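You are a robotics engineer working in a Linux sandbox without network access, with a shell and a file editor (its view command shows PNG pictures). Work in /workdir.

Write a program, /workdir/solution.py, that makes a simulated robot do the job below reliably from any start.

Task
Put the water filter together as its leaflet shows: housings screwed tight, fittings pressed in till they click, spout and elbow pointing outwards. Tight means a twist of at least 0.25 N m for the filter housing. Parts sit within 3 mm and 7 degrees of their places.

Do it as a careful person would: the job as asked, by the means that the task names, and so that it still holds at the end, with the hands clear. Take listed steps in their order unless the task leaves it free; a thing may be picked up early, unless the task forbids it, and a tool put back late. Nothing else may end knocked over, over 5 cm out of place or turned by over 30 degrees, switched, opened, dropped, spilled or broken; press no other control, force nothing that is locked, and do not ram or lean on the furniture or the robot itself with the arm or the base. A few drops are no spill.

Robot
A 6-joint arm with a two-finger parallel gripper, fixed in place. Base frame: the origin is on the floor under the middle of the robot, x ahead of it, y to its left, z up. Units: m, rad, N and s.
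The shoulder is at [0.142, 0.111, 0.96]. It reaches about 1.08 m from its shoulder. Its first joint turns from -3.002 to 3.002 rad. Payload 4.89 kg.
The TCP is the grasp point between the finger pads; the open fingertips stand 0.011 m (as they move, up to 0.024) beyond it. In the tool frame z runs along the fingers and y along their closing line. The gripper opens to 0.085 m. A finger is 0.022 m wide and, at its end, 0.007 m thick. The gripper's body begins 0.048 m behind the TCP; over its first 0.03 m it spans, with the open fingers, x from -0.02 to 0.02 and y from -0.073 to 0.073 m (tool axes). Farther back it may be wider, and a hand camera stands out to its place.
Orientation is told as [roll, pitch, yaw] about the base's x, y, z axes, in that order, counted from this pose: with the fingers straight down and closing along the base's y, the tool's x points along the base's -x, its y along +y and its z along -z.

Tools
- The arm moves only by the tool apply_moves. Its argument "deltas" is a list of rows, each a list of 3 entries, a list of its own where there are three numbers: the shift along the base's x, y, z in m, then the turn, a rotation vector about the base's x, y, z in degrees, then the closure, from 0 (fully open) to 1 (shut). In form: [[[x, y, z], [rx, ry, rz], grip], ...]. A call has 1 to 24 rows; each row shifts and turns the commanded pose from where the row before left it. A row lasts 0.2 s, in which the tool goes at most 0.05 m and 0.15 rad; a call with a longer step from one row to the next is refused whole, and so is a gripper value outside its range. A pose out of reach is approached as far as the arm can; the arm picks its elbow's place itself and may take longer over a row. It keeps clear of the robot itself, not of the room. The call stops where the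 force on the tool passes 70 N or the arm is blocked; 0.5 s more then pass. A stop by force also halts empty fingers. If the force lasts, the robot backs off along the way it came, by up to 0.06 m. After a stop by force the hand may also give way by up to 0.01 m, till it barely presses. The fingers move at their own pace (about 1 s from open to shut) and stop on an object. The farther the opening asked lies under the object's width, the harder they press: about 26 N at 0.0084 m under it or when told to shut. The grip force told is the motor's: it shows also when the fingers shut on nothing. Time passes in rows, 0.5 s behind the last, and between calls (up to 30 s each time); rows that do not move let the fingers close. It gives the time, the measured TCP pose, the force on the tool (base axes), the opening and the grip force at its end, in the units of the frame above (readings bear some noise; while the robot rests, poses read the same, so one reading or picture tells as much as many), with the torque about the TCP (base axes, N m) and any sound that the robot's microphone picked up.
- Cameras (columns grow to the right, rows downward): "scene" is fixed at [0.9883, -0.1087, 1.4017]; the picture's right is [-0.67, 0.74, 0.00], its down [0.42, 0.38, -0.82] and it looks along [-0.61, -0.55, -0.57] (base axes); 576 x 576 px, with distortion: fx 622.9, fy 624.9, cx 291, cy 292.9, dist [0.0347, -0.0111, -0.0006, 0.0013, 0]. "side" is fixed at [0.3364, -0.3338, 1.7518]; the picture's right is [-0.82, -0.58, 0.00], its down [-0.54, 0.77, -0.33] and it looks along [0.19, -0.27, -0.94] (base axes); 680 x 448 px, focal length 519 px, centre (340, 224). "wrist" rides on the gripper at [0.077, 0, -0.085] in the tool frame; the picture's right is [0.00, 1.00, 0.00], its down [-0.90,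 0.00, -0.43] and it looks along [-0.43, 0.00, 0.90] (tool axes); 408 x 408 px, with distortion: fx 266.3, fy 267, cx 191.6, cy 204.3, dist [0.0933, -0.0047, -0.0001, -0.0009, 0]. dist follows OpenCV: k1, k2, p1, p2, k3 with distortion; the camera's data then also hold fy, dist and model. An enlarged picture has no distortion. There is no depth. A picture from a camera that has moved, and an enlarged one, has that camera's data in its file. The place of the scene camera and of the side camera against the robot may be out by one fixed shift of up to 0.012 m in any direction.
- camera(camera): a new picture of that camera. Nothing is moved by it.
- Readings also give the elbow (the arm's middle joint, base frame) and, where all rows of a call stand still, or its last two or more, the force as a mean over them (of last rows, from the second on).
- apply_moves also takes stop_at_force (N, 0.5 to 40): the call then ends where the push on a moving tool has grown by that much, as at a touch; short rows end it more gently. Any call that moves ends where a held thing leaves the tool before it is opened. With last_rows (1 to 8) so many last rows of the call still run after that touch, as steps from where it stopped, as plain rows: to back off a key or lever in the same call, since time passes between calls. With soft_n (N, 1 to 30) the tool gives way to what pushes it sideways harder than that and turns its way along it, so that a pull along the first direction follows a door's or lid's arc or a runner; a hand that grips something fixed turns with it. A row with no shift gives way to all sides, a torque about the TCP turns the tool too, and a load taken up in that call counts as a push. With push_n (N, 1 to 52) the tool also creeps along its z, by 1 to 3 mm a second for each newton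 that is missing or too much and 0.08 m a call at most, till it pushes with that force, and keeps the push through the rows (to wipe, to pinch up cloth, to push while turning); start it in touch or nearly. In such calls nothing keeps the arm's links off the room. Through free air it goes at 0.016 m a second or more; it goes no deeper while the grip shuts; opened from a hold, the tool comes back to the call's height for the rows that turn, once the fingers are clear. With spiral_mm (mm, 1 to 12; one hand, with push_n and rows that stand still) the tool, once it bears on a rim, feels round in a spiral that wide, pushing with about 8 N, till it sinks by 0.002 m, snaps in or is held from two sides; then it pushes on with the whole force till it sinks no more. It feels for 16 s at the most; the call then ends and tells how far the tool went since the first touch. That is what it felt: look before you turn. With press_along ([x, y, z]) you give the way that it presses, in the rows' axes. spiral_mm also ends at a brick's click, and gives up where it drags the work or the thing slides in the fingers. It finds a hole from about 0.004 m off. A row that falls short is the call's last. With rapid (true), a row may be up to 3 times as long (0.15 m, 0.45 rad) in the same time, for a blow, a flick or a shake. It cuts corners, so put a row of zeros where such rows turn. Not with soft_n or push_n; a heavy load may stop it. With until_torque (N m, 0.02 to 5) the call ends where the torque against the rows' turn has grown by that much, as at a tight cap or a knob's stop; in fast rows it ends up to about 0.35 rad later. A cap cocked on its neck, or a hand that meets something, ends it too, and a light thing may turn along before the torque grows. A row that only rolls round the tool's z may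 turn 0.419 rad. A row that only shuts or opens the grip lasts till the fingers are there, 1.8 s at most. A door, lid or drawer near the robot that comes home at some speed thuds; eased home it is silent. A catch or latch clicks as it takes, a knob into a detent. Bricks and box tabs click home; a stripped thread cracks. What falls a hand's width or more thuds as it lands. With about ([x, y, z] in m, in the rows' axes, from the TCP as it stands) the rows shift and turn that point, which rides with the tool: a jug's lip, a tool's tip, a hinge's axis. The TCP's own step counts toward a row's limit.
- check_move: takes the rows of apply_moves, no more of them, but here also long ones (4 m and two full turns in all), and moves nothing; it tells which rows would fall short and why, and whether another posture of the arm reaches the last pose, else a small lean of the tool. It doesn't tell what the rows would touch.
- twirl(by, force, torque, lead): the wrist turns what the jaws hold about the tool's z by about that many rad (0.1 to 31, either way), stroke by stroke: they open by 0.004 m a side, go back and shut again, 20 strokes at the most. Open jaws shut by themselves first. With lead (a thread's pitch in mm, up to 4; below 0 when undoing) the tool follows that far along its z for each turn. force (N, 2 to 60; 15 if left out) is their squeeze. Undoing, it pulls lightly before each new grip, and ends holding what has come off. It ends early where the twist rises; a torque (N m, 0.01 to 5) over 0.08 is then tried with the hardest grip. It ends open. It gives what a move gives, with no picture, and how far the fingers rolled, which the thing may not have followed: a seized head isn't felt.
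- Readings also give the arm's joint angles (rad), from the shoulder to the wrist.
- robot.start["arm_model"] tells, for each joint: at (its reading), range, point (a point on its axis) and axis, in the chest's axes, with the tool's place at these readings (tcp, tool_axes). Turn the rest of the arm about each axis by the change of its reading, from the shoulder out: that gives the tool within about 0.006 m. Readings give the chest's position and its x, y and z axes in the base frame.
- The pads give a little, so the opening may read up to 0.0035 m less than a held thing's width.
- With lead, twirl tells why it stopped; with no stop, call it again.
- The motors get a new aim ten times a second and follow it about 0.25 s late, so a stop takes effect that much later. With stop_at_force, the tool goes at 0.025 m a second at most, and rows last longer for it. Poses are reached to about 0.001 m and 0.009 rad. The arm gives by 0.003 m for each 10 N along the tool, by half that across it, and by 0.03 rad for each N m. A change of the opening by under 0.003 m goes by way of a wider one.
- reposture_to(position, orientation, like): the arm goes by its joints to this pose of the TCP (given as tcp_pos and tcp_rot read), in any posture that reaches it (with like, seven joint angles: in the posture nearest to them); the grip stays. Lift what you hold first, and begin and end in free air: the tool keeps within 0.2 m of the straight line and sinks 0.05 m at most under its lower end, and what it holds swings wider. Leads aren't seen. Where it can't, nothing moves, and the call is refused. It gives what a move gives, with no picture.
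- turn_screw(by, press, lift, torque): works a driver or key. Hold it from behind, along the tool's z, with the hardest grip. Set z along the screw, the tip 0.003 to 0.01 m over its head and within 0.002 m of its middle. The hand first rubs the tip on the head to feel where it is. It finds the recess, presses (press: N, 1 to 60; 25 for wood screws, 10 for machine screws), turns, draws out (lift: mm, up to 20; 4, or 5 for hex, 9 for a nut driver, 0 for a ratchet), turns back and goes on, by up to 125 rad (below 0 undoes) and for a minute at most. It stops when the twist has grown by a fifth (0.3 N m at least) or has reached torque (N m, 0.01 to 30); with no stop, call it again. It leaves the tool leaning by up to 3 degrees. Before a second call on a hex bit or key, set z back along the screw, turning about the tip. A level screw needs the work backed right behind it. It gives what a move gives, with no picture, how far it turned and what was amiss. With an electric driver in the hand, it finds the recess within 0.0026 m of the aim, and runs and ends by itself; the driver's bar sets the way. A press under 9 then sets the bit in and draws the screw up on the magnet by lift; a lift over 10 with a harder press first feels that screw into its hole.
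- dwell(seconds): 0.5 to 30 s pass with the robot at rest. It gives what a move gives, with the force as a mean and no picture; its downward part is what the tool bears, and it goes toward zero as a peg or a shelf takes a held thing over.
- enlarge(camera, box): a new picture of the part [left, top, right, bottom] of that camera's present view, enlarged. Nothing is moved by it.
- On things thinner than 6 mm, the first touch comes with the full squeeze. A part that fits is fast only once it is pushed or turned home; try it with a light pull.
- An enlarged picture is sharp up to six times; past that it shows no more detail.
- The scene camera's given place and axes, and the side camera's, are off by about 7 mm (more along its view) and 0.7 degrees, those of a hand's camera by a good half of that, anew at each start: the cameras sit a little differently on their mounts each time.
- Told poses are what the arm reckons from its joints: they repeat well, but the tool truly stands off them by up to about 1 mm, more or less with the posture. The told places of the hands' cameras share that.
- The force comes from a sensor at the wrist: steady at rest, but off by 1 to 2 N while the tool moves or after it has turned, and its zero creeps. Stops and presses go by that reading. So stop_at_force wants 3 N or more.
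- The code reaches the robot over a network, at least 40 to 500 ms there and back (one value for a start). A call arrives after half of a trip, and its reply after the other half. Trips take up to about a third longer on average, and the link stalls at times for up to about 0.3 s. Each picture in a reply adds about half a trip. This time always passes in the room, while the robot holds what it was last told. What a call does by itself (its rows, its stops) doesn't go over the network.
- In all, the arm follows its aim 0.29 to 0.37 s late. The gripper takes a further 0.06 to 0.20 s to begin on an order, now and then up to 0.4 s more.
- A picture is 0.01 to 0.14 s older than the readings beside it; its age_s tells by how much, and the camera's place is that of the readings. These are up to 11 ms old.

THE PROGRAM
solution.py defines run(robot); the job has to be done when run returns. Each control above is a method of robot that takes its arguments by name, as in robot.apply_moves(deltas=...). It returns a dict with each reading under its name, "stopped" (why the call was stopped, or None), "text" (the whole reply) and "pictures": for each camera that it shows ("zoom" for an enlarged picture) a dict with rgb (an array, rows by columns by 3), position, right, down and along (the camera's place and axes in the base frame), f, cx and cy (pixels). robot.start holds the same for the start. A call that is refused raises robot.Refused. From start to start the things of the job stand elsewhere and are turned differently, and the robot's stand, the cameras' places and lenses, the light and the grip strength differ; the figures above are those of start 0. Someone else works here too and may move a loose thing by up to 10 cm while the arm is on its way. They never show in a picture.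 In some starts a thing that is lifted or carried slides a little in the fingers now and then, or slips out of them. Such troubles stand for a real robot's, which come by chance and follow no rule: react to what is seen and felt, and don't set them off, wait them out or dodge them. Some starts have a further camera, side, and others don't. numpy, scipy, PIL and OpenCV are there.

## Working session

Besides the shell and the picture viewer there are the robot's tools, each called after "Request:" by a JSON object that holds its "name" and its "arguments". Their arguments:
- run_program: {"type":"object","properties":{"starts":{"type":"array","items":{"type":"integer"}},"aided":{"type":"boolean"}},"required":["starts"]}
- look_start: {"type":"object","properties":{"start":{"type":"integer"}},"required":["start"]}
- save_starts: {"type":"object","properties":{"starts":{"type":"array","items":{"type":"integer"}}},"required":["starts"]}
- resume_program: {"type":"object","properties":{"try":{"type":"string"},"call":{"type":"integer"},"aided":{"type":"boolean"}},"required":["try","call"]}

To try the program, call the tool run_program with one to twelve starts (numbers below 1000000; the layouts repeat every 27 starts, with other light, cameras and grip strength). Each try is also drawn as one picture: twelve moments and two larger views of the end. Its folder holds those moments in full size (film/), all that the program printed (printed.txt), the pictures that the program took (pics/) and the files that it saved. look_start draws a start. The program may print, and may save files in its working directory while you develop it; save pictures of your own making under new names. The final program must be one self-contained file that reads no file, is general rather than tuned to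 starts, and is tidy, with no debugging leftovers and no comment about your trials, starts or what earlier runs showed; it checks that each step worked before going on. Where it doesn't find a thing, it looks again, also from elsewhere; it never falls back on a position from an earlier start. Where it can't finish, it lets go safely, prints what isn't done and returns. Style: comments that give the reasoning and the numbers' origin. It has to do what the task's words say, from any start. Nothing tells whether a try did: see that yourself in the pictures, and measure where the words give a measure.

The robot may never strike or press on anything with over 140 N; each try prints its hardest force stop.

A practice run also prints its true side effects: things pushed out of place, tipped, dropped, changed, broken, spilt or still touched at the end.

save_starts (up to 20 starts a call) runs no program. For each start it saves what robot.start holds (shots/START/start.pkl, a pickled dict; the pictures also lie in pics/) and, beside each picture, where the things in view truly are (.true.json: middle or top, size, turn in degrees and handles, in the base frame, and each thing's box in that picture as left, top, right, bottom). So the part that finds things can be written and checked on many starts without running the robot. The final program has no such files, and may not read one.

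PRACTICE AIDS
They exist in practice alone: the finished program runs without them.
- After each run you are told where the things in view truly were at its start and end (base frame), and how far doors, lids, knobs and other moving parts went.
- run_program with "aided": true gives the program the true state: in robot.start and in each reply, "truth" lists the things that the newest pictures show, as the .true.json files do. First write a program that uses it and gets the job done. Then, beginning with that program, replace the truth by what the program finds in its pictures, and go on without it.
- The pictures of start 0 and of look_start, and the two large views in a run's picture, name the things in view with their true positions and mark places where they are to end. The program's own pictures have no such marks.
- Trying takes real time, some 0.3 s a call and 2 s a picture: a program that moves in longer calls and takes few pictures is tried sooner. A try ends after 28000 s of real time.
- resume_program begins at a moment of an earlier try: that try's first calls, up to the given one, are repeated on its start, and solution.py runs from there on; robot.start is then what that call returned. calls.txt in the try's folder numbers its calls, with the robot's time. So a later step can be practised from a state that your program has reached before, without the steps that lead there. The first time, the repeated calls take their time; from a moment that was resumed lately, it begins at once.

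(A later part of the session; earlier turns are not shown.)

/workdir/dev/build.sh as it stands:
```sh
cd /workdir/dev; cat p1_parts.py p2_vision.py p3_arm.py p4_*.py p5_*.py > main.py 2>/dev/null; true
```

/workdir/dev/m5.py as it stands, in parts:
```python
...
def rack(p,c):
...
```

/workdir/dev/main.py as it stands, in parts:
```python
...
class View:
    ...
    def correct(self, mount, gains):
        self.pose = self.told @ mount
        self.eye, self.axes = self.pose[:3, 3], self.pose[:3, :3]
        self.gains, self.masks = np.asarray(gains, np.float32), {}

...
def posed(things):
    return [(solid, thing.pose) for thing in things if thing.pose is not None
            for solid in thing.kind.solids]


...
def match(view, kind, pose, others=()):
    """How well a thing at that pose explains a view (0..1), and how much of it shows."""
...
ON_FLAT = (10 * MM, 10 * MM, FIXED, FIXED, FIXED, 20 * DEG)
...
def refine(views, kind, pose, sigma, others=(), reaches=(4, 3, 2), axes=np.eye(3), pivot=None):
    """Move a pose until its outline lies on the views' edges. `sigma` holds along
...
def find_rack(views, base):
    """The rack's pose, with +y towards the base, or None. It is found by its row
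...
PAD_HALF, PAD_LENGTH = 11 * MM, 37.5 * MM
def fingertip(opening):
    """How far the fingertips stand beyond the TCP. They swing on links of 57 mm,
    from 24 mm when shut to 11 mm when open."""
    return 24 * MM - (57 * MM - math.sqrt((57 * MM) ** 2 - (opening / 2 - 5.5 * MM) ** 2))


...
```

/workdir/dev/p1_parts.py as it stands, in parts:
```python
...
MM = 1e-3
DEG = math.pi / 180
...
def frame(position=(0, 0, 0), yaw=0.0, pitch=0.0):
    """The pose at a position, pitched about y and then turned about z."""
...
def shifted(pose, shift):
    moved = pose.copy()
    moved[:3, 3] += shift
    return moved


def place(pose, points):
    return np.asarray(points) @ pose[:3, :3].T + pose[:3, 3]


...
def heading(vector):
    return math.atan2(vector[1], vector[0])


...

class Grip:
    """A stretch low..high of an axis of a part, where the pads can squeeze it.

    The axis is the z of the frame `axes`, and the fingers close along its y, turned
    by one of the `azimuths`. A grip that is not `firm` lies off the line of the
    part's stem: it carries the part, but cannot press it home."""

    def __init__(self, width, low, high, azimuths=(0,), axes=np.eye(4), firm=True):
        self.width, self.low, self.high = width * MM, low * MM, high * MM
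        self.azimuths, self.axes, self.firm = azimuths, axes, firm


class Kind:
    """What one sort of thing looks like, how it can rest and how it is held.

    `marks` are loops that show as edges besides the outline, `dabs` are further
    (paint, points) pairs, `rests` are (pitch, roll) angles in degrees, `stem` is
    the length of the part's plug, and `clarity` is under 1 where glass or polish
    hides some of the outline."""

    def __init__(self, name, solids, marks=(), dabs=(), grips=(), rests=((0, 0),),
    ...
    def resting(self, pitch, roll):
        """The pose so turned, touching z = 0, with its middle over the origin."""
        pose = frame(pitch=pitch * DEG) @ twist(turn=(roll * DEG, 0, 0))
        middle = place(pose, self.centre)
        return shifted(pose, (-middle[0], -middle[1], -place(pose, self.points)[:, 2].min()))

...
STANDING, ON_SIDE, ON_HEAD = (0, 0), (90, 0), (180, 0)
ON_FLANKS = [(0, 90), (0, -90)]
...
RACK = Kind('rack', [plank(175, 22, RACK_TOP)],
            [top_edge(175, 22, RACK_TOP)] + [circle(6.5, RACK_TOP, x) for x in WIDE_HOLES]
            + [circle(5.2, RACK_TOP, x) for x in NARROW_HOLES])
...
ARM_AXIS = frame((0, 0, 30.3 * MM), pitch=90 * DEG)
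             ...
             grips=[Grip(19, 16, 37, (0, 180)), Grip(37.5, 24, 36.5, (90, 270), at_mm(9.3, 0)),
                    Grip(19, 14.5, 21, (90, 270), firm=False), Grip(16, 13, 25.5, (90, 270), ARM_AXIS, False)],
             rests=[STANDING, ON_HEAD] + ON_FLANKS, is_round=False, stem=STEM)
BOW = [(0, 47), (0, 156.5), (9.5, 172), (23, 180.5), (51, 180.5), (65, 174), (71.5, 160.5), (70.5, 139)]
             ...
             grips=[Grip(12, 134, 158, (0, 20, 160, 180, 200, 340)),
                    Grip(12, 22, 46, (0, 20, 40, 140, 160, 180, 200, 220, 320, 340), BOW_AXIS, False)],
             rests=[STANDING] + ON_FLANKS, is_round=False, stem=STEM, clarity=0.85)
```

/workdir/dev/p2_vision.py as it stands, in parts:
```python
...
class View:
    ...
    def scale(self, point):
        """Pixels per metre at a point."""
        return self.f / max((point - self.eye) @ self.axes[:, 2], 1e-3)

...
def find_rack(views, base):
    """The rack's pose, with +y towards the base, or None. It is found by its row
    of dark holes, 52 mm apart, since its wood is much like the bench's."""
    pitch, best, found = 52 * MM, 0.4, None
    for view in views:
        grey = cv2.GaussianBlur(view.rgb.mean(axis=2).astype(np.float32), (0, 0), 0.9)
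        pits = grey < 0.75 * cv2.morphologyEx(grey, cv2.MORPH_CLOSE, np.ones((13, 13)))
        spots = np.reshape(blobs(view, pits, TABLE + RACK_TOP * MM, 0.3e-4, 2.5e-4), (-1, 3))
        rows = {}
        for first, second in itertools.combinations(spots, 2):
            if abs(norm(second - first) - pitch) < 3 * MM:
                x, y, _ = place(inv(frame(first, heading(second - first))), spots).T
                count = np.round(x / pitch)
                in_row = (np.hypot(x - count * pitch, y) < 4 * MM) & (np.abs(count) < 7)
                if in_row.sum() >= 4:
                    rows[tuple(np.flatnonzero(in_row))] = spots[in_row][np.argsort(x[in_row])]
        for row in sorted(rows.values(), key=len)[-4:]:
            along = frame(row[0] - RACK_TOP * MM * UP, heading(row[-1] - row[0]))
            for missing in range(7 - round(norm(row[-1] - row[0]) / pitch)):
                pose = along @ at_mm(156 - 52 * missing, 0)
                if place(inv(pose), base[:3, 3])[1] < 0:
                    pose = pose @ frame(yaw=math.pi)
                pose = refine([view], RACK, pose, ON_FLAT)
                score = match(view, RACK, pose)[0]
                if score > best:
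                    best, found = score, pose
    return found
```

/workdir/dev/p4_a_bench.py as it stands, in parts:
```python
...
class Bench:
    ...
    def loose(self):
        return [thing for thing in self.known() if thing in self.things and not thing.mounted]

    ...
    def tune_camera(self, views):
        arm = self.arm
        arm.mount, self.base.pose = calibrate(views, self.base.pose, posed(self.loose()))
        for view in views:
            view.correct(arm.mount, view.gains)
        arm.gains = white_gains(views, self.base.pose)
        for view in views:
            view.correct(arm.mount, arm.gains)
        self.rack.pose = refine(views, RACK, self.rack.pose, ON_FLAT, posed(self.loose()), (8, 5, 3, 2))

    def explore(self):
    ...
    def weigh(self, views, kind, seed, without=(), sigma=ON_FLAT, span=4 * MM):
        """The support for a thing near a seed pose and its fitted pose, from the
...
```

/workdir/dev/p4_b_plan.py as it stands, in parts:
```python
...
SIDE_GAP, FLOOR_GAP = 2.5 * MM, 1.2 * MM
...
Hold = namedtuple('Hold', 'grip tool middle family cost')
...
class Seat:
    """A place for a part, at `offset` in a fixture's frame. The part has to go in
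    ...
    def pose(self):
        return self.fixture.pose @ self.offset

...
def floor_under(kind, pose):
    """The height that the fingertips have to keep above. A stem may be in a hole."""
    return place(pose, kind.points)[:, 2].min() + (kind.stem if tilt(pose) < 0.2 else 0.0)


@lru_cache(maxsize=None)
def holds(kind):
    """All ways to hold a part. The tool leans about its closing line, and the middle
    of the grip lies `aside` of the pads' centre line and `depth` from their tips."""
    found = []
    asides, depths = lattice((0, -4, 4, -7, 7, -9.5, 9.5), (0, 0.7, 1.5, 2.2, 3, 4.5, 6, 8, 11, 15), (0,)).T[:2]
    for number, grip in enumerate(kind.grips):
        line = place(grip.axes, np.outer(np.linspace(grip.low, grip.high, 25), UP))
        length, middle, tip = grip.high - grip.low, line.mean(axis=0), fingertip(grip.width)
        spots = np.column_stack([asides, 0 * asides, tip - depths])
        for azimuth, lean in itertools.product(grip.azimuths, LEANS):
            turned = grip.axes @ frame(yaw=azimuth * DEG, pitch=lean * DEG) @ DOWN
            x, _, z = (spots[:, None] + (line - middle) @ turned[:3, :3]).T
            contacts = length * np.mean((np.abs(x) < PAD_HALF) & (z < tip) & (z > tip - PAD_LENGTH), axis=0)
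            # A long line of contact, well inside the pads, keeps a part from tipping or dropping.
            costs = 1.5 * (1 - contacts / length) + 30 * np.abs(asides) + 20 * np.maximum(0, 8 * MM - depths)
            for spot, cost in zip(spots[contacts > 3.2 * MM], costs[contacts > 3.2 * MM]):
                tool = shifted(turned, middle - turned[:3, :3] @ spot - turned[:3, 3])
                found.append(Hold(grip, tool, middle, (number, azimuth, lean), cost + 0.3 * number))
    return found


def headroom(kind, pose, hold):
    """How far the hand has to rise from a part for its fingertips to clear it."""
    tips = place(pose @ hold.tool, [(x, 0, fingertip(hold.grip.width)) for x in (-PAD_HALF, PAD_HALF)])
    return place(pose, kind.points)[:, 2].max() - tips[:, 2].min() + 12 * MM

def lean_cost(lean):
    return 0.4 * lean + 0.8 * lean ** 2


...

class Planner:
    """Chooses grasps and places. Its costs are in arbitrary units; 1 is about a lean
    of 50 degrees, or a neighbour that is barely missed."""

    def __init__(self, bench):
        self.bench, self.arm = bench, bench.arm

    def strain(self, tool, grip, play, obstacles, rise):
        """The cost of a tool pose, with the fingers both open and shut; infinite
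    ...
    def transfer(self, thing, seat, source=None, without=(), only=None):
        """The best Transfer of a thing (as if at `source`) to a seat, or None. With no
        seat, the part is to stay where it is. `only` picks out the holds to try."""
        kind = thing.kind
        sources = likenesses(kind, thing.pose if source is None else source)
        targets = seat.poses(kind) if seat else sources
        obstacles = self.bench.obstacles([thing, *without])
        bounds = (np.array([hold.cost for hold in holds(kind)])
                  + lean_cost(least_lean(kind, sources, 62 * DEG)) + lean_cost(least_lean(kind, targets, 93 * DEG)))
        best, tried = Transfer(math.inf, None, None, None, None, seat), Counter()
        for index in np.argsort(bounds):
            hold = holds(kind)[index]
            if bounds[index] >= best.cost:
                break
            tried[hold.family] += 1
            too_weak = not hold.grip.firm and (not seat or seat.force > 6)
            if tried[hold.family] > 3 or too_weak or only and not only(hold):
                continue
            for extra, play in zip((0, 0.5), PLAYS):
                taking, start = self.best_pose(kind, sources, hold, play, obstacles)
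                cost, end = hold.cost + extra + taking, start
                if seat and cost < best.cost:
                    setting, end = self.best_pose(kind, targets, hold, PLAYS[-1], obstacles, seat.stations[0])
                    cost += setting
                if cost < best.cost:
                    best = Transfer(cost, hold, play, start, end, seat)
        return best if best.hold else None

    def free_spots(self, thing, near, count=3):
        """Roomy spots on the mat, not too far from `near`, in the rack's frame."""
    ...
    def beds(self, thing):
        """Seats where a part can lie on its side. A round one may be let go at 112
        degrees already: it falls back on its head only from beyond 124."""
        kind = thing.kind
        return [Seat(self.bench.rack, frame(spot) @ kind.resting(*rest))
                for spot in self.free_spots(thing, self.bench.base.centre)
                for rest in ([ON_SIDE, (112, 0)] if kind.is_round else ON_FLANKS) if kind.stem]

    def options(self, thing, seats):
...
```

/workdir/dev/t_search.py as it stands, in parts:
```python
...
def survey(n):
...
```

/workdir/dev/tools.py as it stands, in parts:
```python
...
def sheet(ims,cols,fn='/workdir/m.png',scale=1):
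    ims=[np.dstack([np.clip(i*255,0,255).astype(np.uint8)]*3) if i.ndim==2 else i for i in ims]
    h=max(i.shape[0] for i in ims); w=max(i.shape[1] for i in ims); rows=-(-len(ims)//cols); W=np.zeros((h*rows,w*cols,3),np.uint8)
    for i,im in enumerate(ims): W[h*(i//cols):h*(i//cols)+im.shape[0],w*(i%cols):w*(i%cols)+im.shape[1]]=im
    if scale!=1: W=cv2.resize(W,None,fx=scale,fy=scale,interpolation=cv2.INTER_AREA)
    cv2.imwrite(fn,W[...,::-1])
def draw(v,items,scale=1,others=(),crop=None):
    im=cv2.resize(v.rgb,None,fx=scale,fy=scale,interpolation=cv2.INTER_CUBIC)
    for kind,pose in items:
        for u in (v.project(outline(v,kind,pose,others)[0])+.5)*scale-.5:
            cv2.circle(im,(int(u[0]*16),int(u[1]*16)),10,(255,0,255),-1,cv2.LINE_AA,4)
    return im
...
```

View /workdir/m.png

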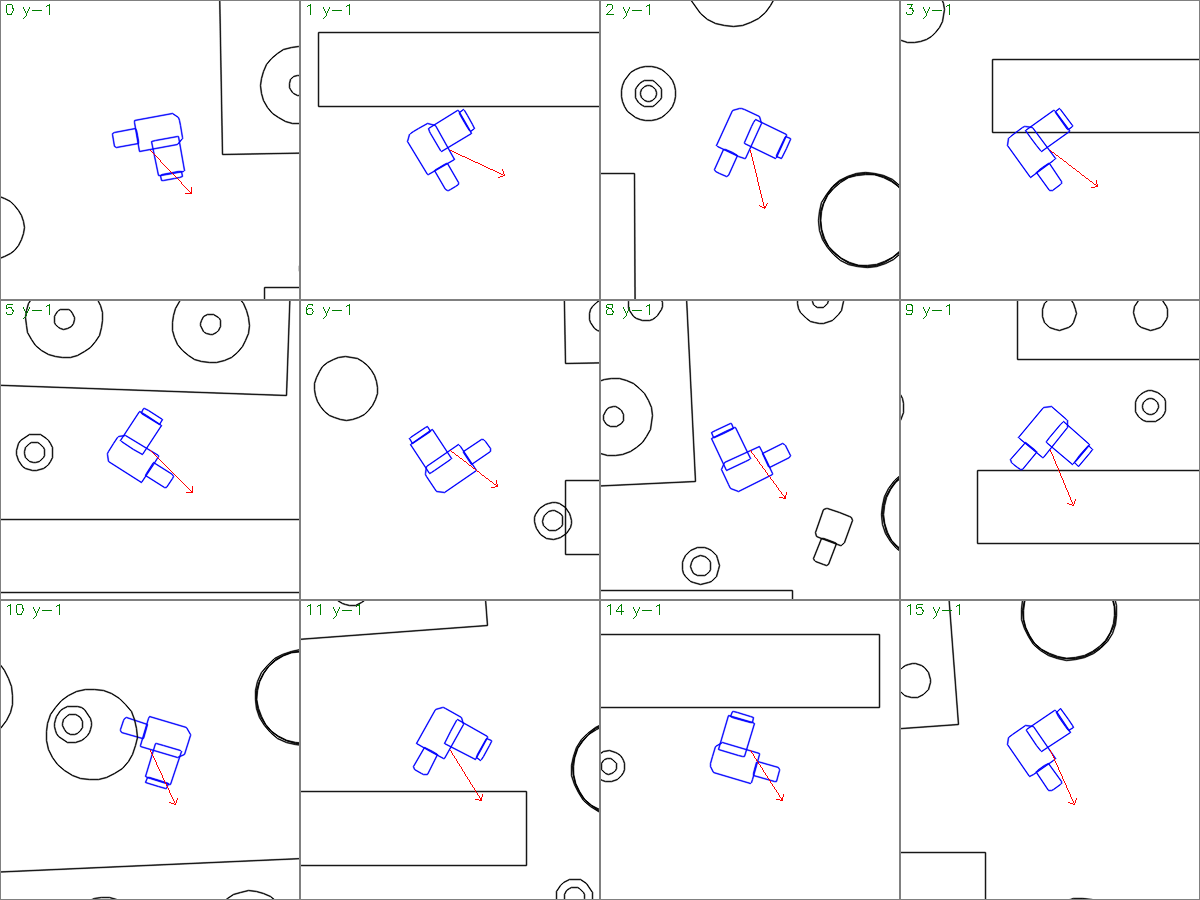

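```bash
cd /workdir/dev; python - <<'EOF'
s=open('p1_parts.py').read()
a=s.index("class Grip:"); b=s.index("class Kind:")
s=s[:a]+'''class Grip:
    """A stretch low..high of an axis of a part, where the pads can squeeze it.

    The axis is the z of the frame `axes`, and the fingers close along its y, turned
    by one of the `azimuths`. A grip off the line of the part's stem `bears` only a
    light push (N). The pads have to cover at least `cover` of the stretch."""

    def __init__(self, width, low, high, azimuths=(0,), axes=np.eye(4), bears=math.inf, cover=3.2):
        self.width, self.low, self.high, self.cover = width * MM, low * MM, high * MM, cover * MM
        self.azimuths, self.axes, self.bears = azimuths, axes, bears


'''+s[b:]
s=s.replace(",\n                    Grip(19, 14.5, 21, (90, 270), firm=False), Grip(16, 13, 25.5, (90, 270), ARM_AXIS, False)],","],")
s=s.replace("BOW_AXIS, False)","BOW_AXIS, bears=6)")
open('p1_parts.py','w').write(s)

s=open('p4_b_plan.py').read()
s=s.replace('''@lru_cache(maxsize=None)
def holds(kind):
''','''def pinches(kind):
    """Grips across the outermost points of a lying part, from any side. They serve
    to fetch it out from beside a wall, where no finger fits for a proper grip."""
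    found = []
    for rest, yaw in itertools.product(kind.rests, range(0, 180, 15)):
        turned = frame(yaw=yaw * DEG) @ rest
        points = place(turned, kind.points) / MM
        first, second = (points[np.abs(points[:, 1] - end) < 0.3].mean(axis=0)
                         for end in (points[:, 1].min(), points[:, 1].max()))
        along, width, rise = np.abs(second - first)
        # The line between the two points has to lie well within the friction's cone.
        if abs(rest[2, 2]) < 0.7 and math.hypot(along, rise) < 0.35 * width and along < 12 and width < 60:
            middle = (*(first + second)[:2] / 2, min(first[2], second[2]))
            axes = inv(turned) @ frame(np.multiply(middle, MM), pitch=90 * DEG)
            found.append(Grip(round(width, 1), -along / 2 - 2, along / 2 + 2, (0, 180), axes, 4, along + 3.5))
    return found


@lru_cache(maxsize=None)
def holds(kind):
''')
s=s.replace("enumerate(kind.grips):","enumerate([*kind.grips, *pinches(kind)]):")
s=s.replace('''            for spot, cost in zip(spots[contacts > 3.2 * MM], costs[contacts > 3.2 * MM]):
                tool = shifted(turned, middle - turned[:3, :3] @ spot - turned[:3, 3])
                found.append(Hold(grip, tool, middle, (number, azimuth, lean), cost + 0.3 * number))
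''','''            costs += 0.3 * number if number < len(kind.grips) else 1.5
            for spot, cost in zip(spots[contacts > grip.cover], costs[contacts > grip.cover]):
                tool = shifted(turned, middle - turned[:3, :3] @ spot - turned[:3, 3])
                found.append(Hold(grip, tool, middle, (number, azimuth, lean), cost))
''')
s=s.replace('''            too_weak = not hold.grip.firm and (not seat or seat.force > 6)
''','''            too_weak = hold.grip.bears < (seat.force if seat else math.inf)
''')
a=s.index("def lean_cost"); b=s.index("class Planner")
s=s[:a]+'''@lru_cache(maxsize=None)
def hold_table(kind):
    """The holds' tool poses, widths, fingertip lengths and costs as arrays."""
    return [np.array(column) for column in zip(*(
        (hold.tool, hold.grip.width, fingertip(hold.grip.width), hold.cost) for hold in holds(kind)))]


def lean_cost(lean):
    return 0.4 * lean + 0.8 * lean ** 2


def least_lean(kind, poses, most):
    """For each hold, the least lean of the tool among the part's poses at which the
    fingertips stay off the floor; infinite if there is none up to `most`."""
    tools, widths, tips, _ = hold_table(kind)
    least = np.full(len(tools), np.inf)
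    for height_row, floor in {(tuple(pose[2].round(4)), round(floor_under(kind, pose), 4)) for pose in poses}:
        x, y, z, height = (np.array(height_row) @ tools).T
        lowest = height + z * tips - np.abs(x) * PAD_HALF - np.abs(y) * (widths / 2 + 7.5 * MM)
        lean = np.arccos(np.clip(-z, -1, 1))
        least = np.where((lowest > floor + FLOOR_GAP) & (lean < most), np.minimum(least, lean), least)
    return least


'''+s[b:]
s=s.replace('''        bounds = (np.array([hold.cost for hold in holds(kind)])
                  + lean_cost(least_lean(kind, sources, 62 * DEG)) + lean_cost(least_lean(kind, targets, 93 * DEG)))
''','''        bounds = (hold_table(kind)[3] + lean_cost(least_lean(kind, sources, 62 * DEG))
                  + lean_cost(least_lean(kind, targets, 93 * DEG)))
''')
s=s.replace('''        return [Seat(self.bench.rack, frame(spot) @ kind.resting(*rest))
                for spot in self.free_spots(thing, self.bench.base.centre)
                for rest in ([ON_SIDE, (112, 0)] if kind.is_round else ON_FLANKS) if kind.stem]
''','''        rests = [rest for rest in kind.rests if abs(rest[2, 2]) < 0.7]
        rests += [kind.resting(112, 0)] if kind.is_round and kind.stem else []
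        return [Seat(self.bench.rack, frame(spot) @ rest)
                for spot in self.free_spots(thing, self.bench.base.centre) for rest in rests]
''')
open('p4_b_plan.py','w').write(s)
s=open('p4_a_bench.py').read()
s=s.replace("        self.rack.pose = refine(views, RACK, self.rack.pose, ON_FLAT, posed(self.loose()), (8, 5, 3, 2))\n",
"        self.rack.pose = self.weigh(views, RACK, self.rack.pose, [self.rack], span=25 * MM)[1]\n")
open('p4_a_bench.py','w').write(s)
EOF
sh build.sh; cat > /tmp/x.py <<'EOF'
import sys; sys.path.insert(0,'/workdir/dev')
from t_search import *
b,W,T=survey(3)
print(b.rack.pose[:3,3],heading(b.rack.pose[:3,0])/DEG,[np.round(match(v,RACK,b.rack.pose),2) for v in W])
for v in W: v.correct(np.eye(4),(1,1,1))
p=find_rack(W[:2],b.base.pose); print(p[:3,3],heading(p[:3,0])/DEG,[np.round(match(v,RACK,p),2) for v in W])
sheet([draw(v,[(RACK,p)]) for v in W[:2]],2)
EOF
OMP_NUM_THREADS=1 python /tmp/x.py
```

```text
[ 0.44507679 -0.43991607  0.74      ] -179.9709958753865 [array([0.59, 1.  ]), array([0.71, 0.9 ]), array([0.69, 0.33]), array([0.68, 0.06]), array([0.52, 0.29]), array([0., 0.]), array([0.7, 1. ]), array([0.72, 1.  ])]
[ 0.44574214 -0.43006173  0.74      ] 179.99965504671925 [array([0.05, 1.  ]), array([0.65, 0.91]), array([0.15, 0.36]), array([0.02, 0.03]), array([0.06, 0.32]), array([0., 0.]), array([0.07, 1.  ]), array([0.12, 1.  ])]
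```

View /workdir/m.png

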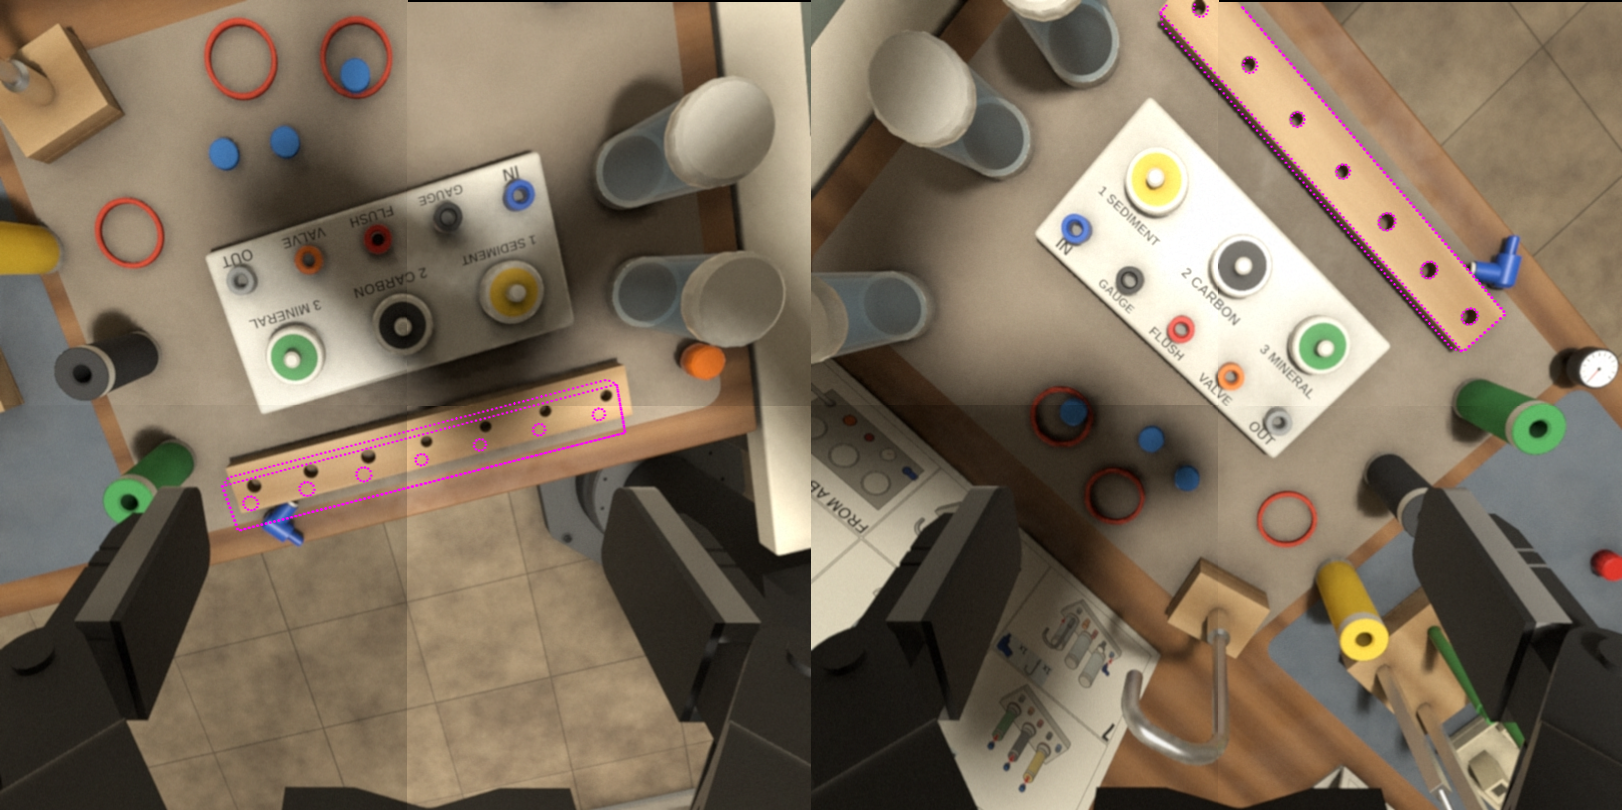

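```bash
cd /workdir/dev; python - <<'EOF'
s=open('p2_vision.py').read()
s=s.replace("        pits = grey < 0.75 * cv2.morphologyEx(grey, cv2.MORPH_CLOSE, np.ones((13, 13)))\n","        size = int(22 * MM * view.scale(base[:3, 3]))\n        pits = grey < 0.75 * cv2.morphologyEx(grey, cv2.MORPH_CLOSE, np.ones((size, size)))\n")
open('p2_vision.py','w').write(s)
EOF
sh build.sh; export OMP_NUM_THREADS=1; python t_search.py 3 | cut -c1-60; (timeout 500 python t_plan.py 0 1 2 3 5 6 > /tmp/a.txt 2>&1 & timeout 500 python t_plan.py 8 9 10 11 14 15 > /tmp/b.txt 2>&1; wait); cat /tmp/a.txt /tmp/b.txt | sed 's/mete:0.4(15,15) //; s/stop:1..(22,22) //; s/valv:1..(15,15) //'; D=1 python t_plan.py 0 11| cut -c1-1000
```

```text
3 18 s rods 31 [-2.  7.] hous 52,62,66|37 sedi 63|16 carb 63
0 12s bung:2.1(30,38)_>0.8(28,22)_>2.3(24,38) spou:FAIL elbo:0.7(15,15)_>2.5(30,60)>2.3(22,22)
1 7s spou:1.7(38,37)>0.0(0,0) elbo:1.9(0,0)_>2.5(30,60)>1.9(30,30)
2 8s spou:2.2(46,45)>0.0(0,0) elbo:2.5(30,60)>2.3(22,22)
3 7s none:spout elbo:1.8(0,0)_>0.3(0,0)_>2.5(30,60)>2.5(30,30)
5 10s seal:UNDER 3.9(38,38) bung:2.1(30,38)_>5.2(13,75t) elbo:1.9(15,15)_>2.5(30,60)>2.3(22,22)
6 13s bung:2.1(45,23)_>0.5(2,2)[4s]_>3.3(2,60) elbo:2.5(30,60)>2.3(22,22)
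8 9s elbo:1.9(15,15)_>2.5(30,60)>2.3(22,22)
9 8s elbo:FAIL
10 8s seal:UNDER 1.7(0,0) bung:2.0(15,53)_>3.4(13,75) none:housing spou:2.1(47,45)>0.0(0,0) elbo:0.3(0,0)_>2.8(15,75)>1.3(15,15)
11 14s seal:FAIL valv:FAIL spou:FAIL elbo:0.7(0,0)_>0.3(0,0)_>0.3(0,0)_>0.3(0,0)_>
14 6s elbo:1.5(0,0)_>2.5(30,60)>2.3(22,22)
15 10s bung:2.0(45,23)_>0.8(28,22)_>2.2(24,38) spou:2.1(46,45)>0.0(0,0) elbo:2.2(15,15)_>3.0(15,75)>1.3(15,15)
spou:  pick 0,0 reach -60..60; 0,20 reach -60..60; 0,160 arm-housing [-60]; 0,160 head [-30]; 0,160 itself -53..-38; 0,160 reach -22..60; 0,180 reach -60..60; 0,200 reach -60..60; 0,340 arm-housing [60]; 0,340 head [30]; 0,340 itself 38..53; 0,340 reach -60..22; 1,0 reach -150..-30; 1,20 head [-90]; 1,20 itself -75..-38; 1,20 reach -150..-105; 1,40 itself -120..-45; 1,40 reach [-135, -128]; 1,140 reach 45..135; 1,160 reach 38..150; 1,180 reach 30..150; 1,200 head [90]; 1,200 itself 38..75; 1,200 reach 105..150; 1,220 itself 45..120; 1,220 reach [128, 135]; 1,320 reach -135..-45; 1,340 reach -150..-38 
 put 0,0 OK -60..8; 0,0 reach -90..90; 0,20 head [22]; 0,20 itself -60..15; 0,20 reach -90..90; 0,160 housing [60, 75]; 0,160 itself 0..53; 0,160 reach -90..90; 0,180 OK -8..60; 0,180 reach -90..90; 0,200 head [-22]; 0,200 itself -15..60; 0,200 reach -90..90; 0,340 housing -90..-45; 0,340 itself -38..0; 0,340 reach 8..90; 1,0 OK -150..-105; 1,0 reach -180..180; 1,20 itself -150..-120; 1,20 reach -180..180; 1,40 itself [-150]; 1,40 reach -180..180; 1,140 arm-housing [165]; 1,140 itself 53..150; 1,140 reach -180..180; 1,160 arm-housing [165]; 1,160 itself 75..150; 1,160 reach -180..180; 1,180 OK 105..150; 1,180 reach -180..180; 1,200 itself 120..150; 1,200 reach -180..180; 1,220 itself [150]; 1,220 reach -180..180; 1,320 arm-housing [-165]; 1,320 itself -150..-53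; 1,320 reach -180..180; 1,340 arm-housing [-165]; 1,340 itself -150..-75; 1,340 reach -180..180
0 12s bung:2.1(30,38)_>0.8(28,22)_>2.3(24,38) spou:FAIL elbo:0.7(15,15)_>2.5(30,60)>2.3(22,22)
seal:  pick 0,0 arm-housing/armtable/cartridge/reach [60]; 0,0 arm-housing/base/cartridge/furn/reach/spout [-45, -38]; 0,0 arm-housing/cartridge/furn/reach/spout [45]; 0,0 arm-housing/cartridge/reach/spout [53]; 0,0 arm-housing/furn/reach/spout [38]; 0,0 cartridge/furn/reach/spout [-30]; 0,0 reach -8..8; 0,0 reach/spout -22..30; 0,0 reach/table [-60, -53] 
 put 0,0 OK/arm-housing/base/cartridge/meter/reach [-60, -53]; 0,0 OK/arm-housing/base/cartridge/reach [60]; 0,0 OK/arm-housing/cartridge/reach -45..53; 0,0 OK/cartridge/head/reach [-22]; 0,0 OK/cartridge/reach -38..38; 0,0 OK/head/reach [22]; 0,0 OK/reach -15..15; 0,0 arm-housing/armtable/reach [75]; 0,0 reach [90]; 0,0 reach/table [-90, -75]
valv:  pick 0,0 arm-furn/armtable/furn/reach [-120]; 0,0 arm-furn/furn/reach -135..135; 0,0 furn/reach -180..180; 0,0 reach/table [120, 128]; 1,0 arm-furn/armtable/furn/reach [-120]; 1,0 arm-furn/furn/reach -135..135; 1,0 furn/reach -180..180; 1,0 reach/table [120, 128]; 1,180 arm-furn/armtable/furn/reach [-120]; 1,180 arm-furn/furn/reach -135..135; 1,180 furn/reach -180..180; 1,180 reach/table [120, 128] 
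 put 0,0 OK/arm-furn/housing/meter/reach/stopper [60]; 0,0 OK/arm-furn/housing/reach [-45, 45]; 0,0 OK/arm-furn/housing/reach/stopper -60..53; 0,0 OK/housing/reach -38..38; 0,0 armtable/housing/meter/reach/stopper [75]; 0,0 housing/reach 0..15; 0,0 reach/table -90..90; 1,0 OK/arm-furn/housing/meter/reach/stopper [60]; 1,0 OK/arm-furn/housing/reach [-45, 45]; 1,0 OK/arm-furn/housing/reach/stopper -60..53; 1,0 OK/housing/reach -38..38; 1,0 armtable/housing/meter/reach/stopper [75]; 1,0 housing/reach 0..15; 1,0 reach/table -90..90; 1,180 OK/arm-furn/housing/meter/reach/stopper [60]; 1,180 OK/arm-furn/housing/reach [-45, 45]; 1,180 OK/arm-furn/housing/reach/stopper -60..53; 1,180 OK/housing/reach -38..38; 1,180 armtable/housing/meter/reach/stopper [75]; 1,180 housing/reach 0..15; 1,180 reach/table -90..90
spou:  pick 0,0 reach -60..60; 0,20 reach -60..60; 0,160 arm-housing [-60]; 0,160 head [-30]; 0,160 itself -53..-38; 0,160 reach -22..60; 0,180 reach -60..60; 0,200 reach -60..60; 0,340 arm-housing [60]; 0,340 head [30]; 0,340 itself 38..53; 0,340 reach -60..22; 1,0 reach -150..-30; 1,20 head [-90]; 1,20 itself -75..-38; 1,20 reach -150..-105; 1,40 itself -120..-45; 1,40 reach [-135, -128]; 1,140 reach 45..135; 1,160 reach 38..150; 1,180 reach 30..150; 1,200 head [90]; 1,200 itself 38..75; 1,200 reach 105..150; 1,220 itself 45..120; 1,220 reach [128, 135]; 1,320 reach -135..-45; 1,340 reach -150..-38 
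 put 0,0 OK -75..38; 0,0 itself 45..60; 0,0 reach -90..90; 0,20 furn [90]; 0,20 itself -60..75; 0,20 reach [-90, -75]; 0,160 housing [60]; 0,160 itself -60..53; 0,160 reach -90..90; 0,180 OK -38..75; 0,180 housing [90]; 0,180 itself -60..-45; 0,180 reach [-90, -75]; 0,200 itself -75..60; 0,200 reach -90..90; 0,340 housing -60..-45; 0,340 itself -38..60; 0,340 reach -90..90; 1,0 OK -165..-15; 1,0 reach -180..180; 1,20 arm-housing [-180, 180]; 1,20 itself -150..-22; 1,20 reach -165..0; 1,40 housing -180..180; 1,40 itself -150..-30; 1,40 reach -22..0; 1,140 housing -180..180; 1,140 itself 15..150; 1,140 reach [0, 8]; 1,160 housing [-180, 180]; 1,160 itself 15..165; 1,160 reach [0, 8]; 1,180 OK 15..165; 1,180 arm-housing [-180, 180]; 1,180 reach [0, 8]; 1,200 arm-housing [-180, 180]; 1,200 itself 22..165; 1,200 reach 0..15; 1,220 housing [-180, 180]; 1,220 itself 30..165; 1,220 reach 0..22; 1,320 housing -180..180; 1,320 itself -150..-15; 1,320 reach [-8, 0]; 1,340 housing [-180, 180]; 1,3
11 15s seal:FAIL valv:FAIL spou:FAIL elbo:0.7(0,0)_>0.3(0,0)_>0.3(0,0)_>0.3(0,0)_>
```

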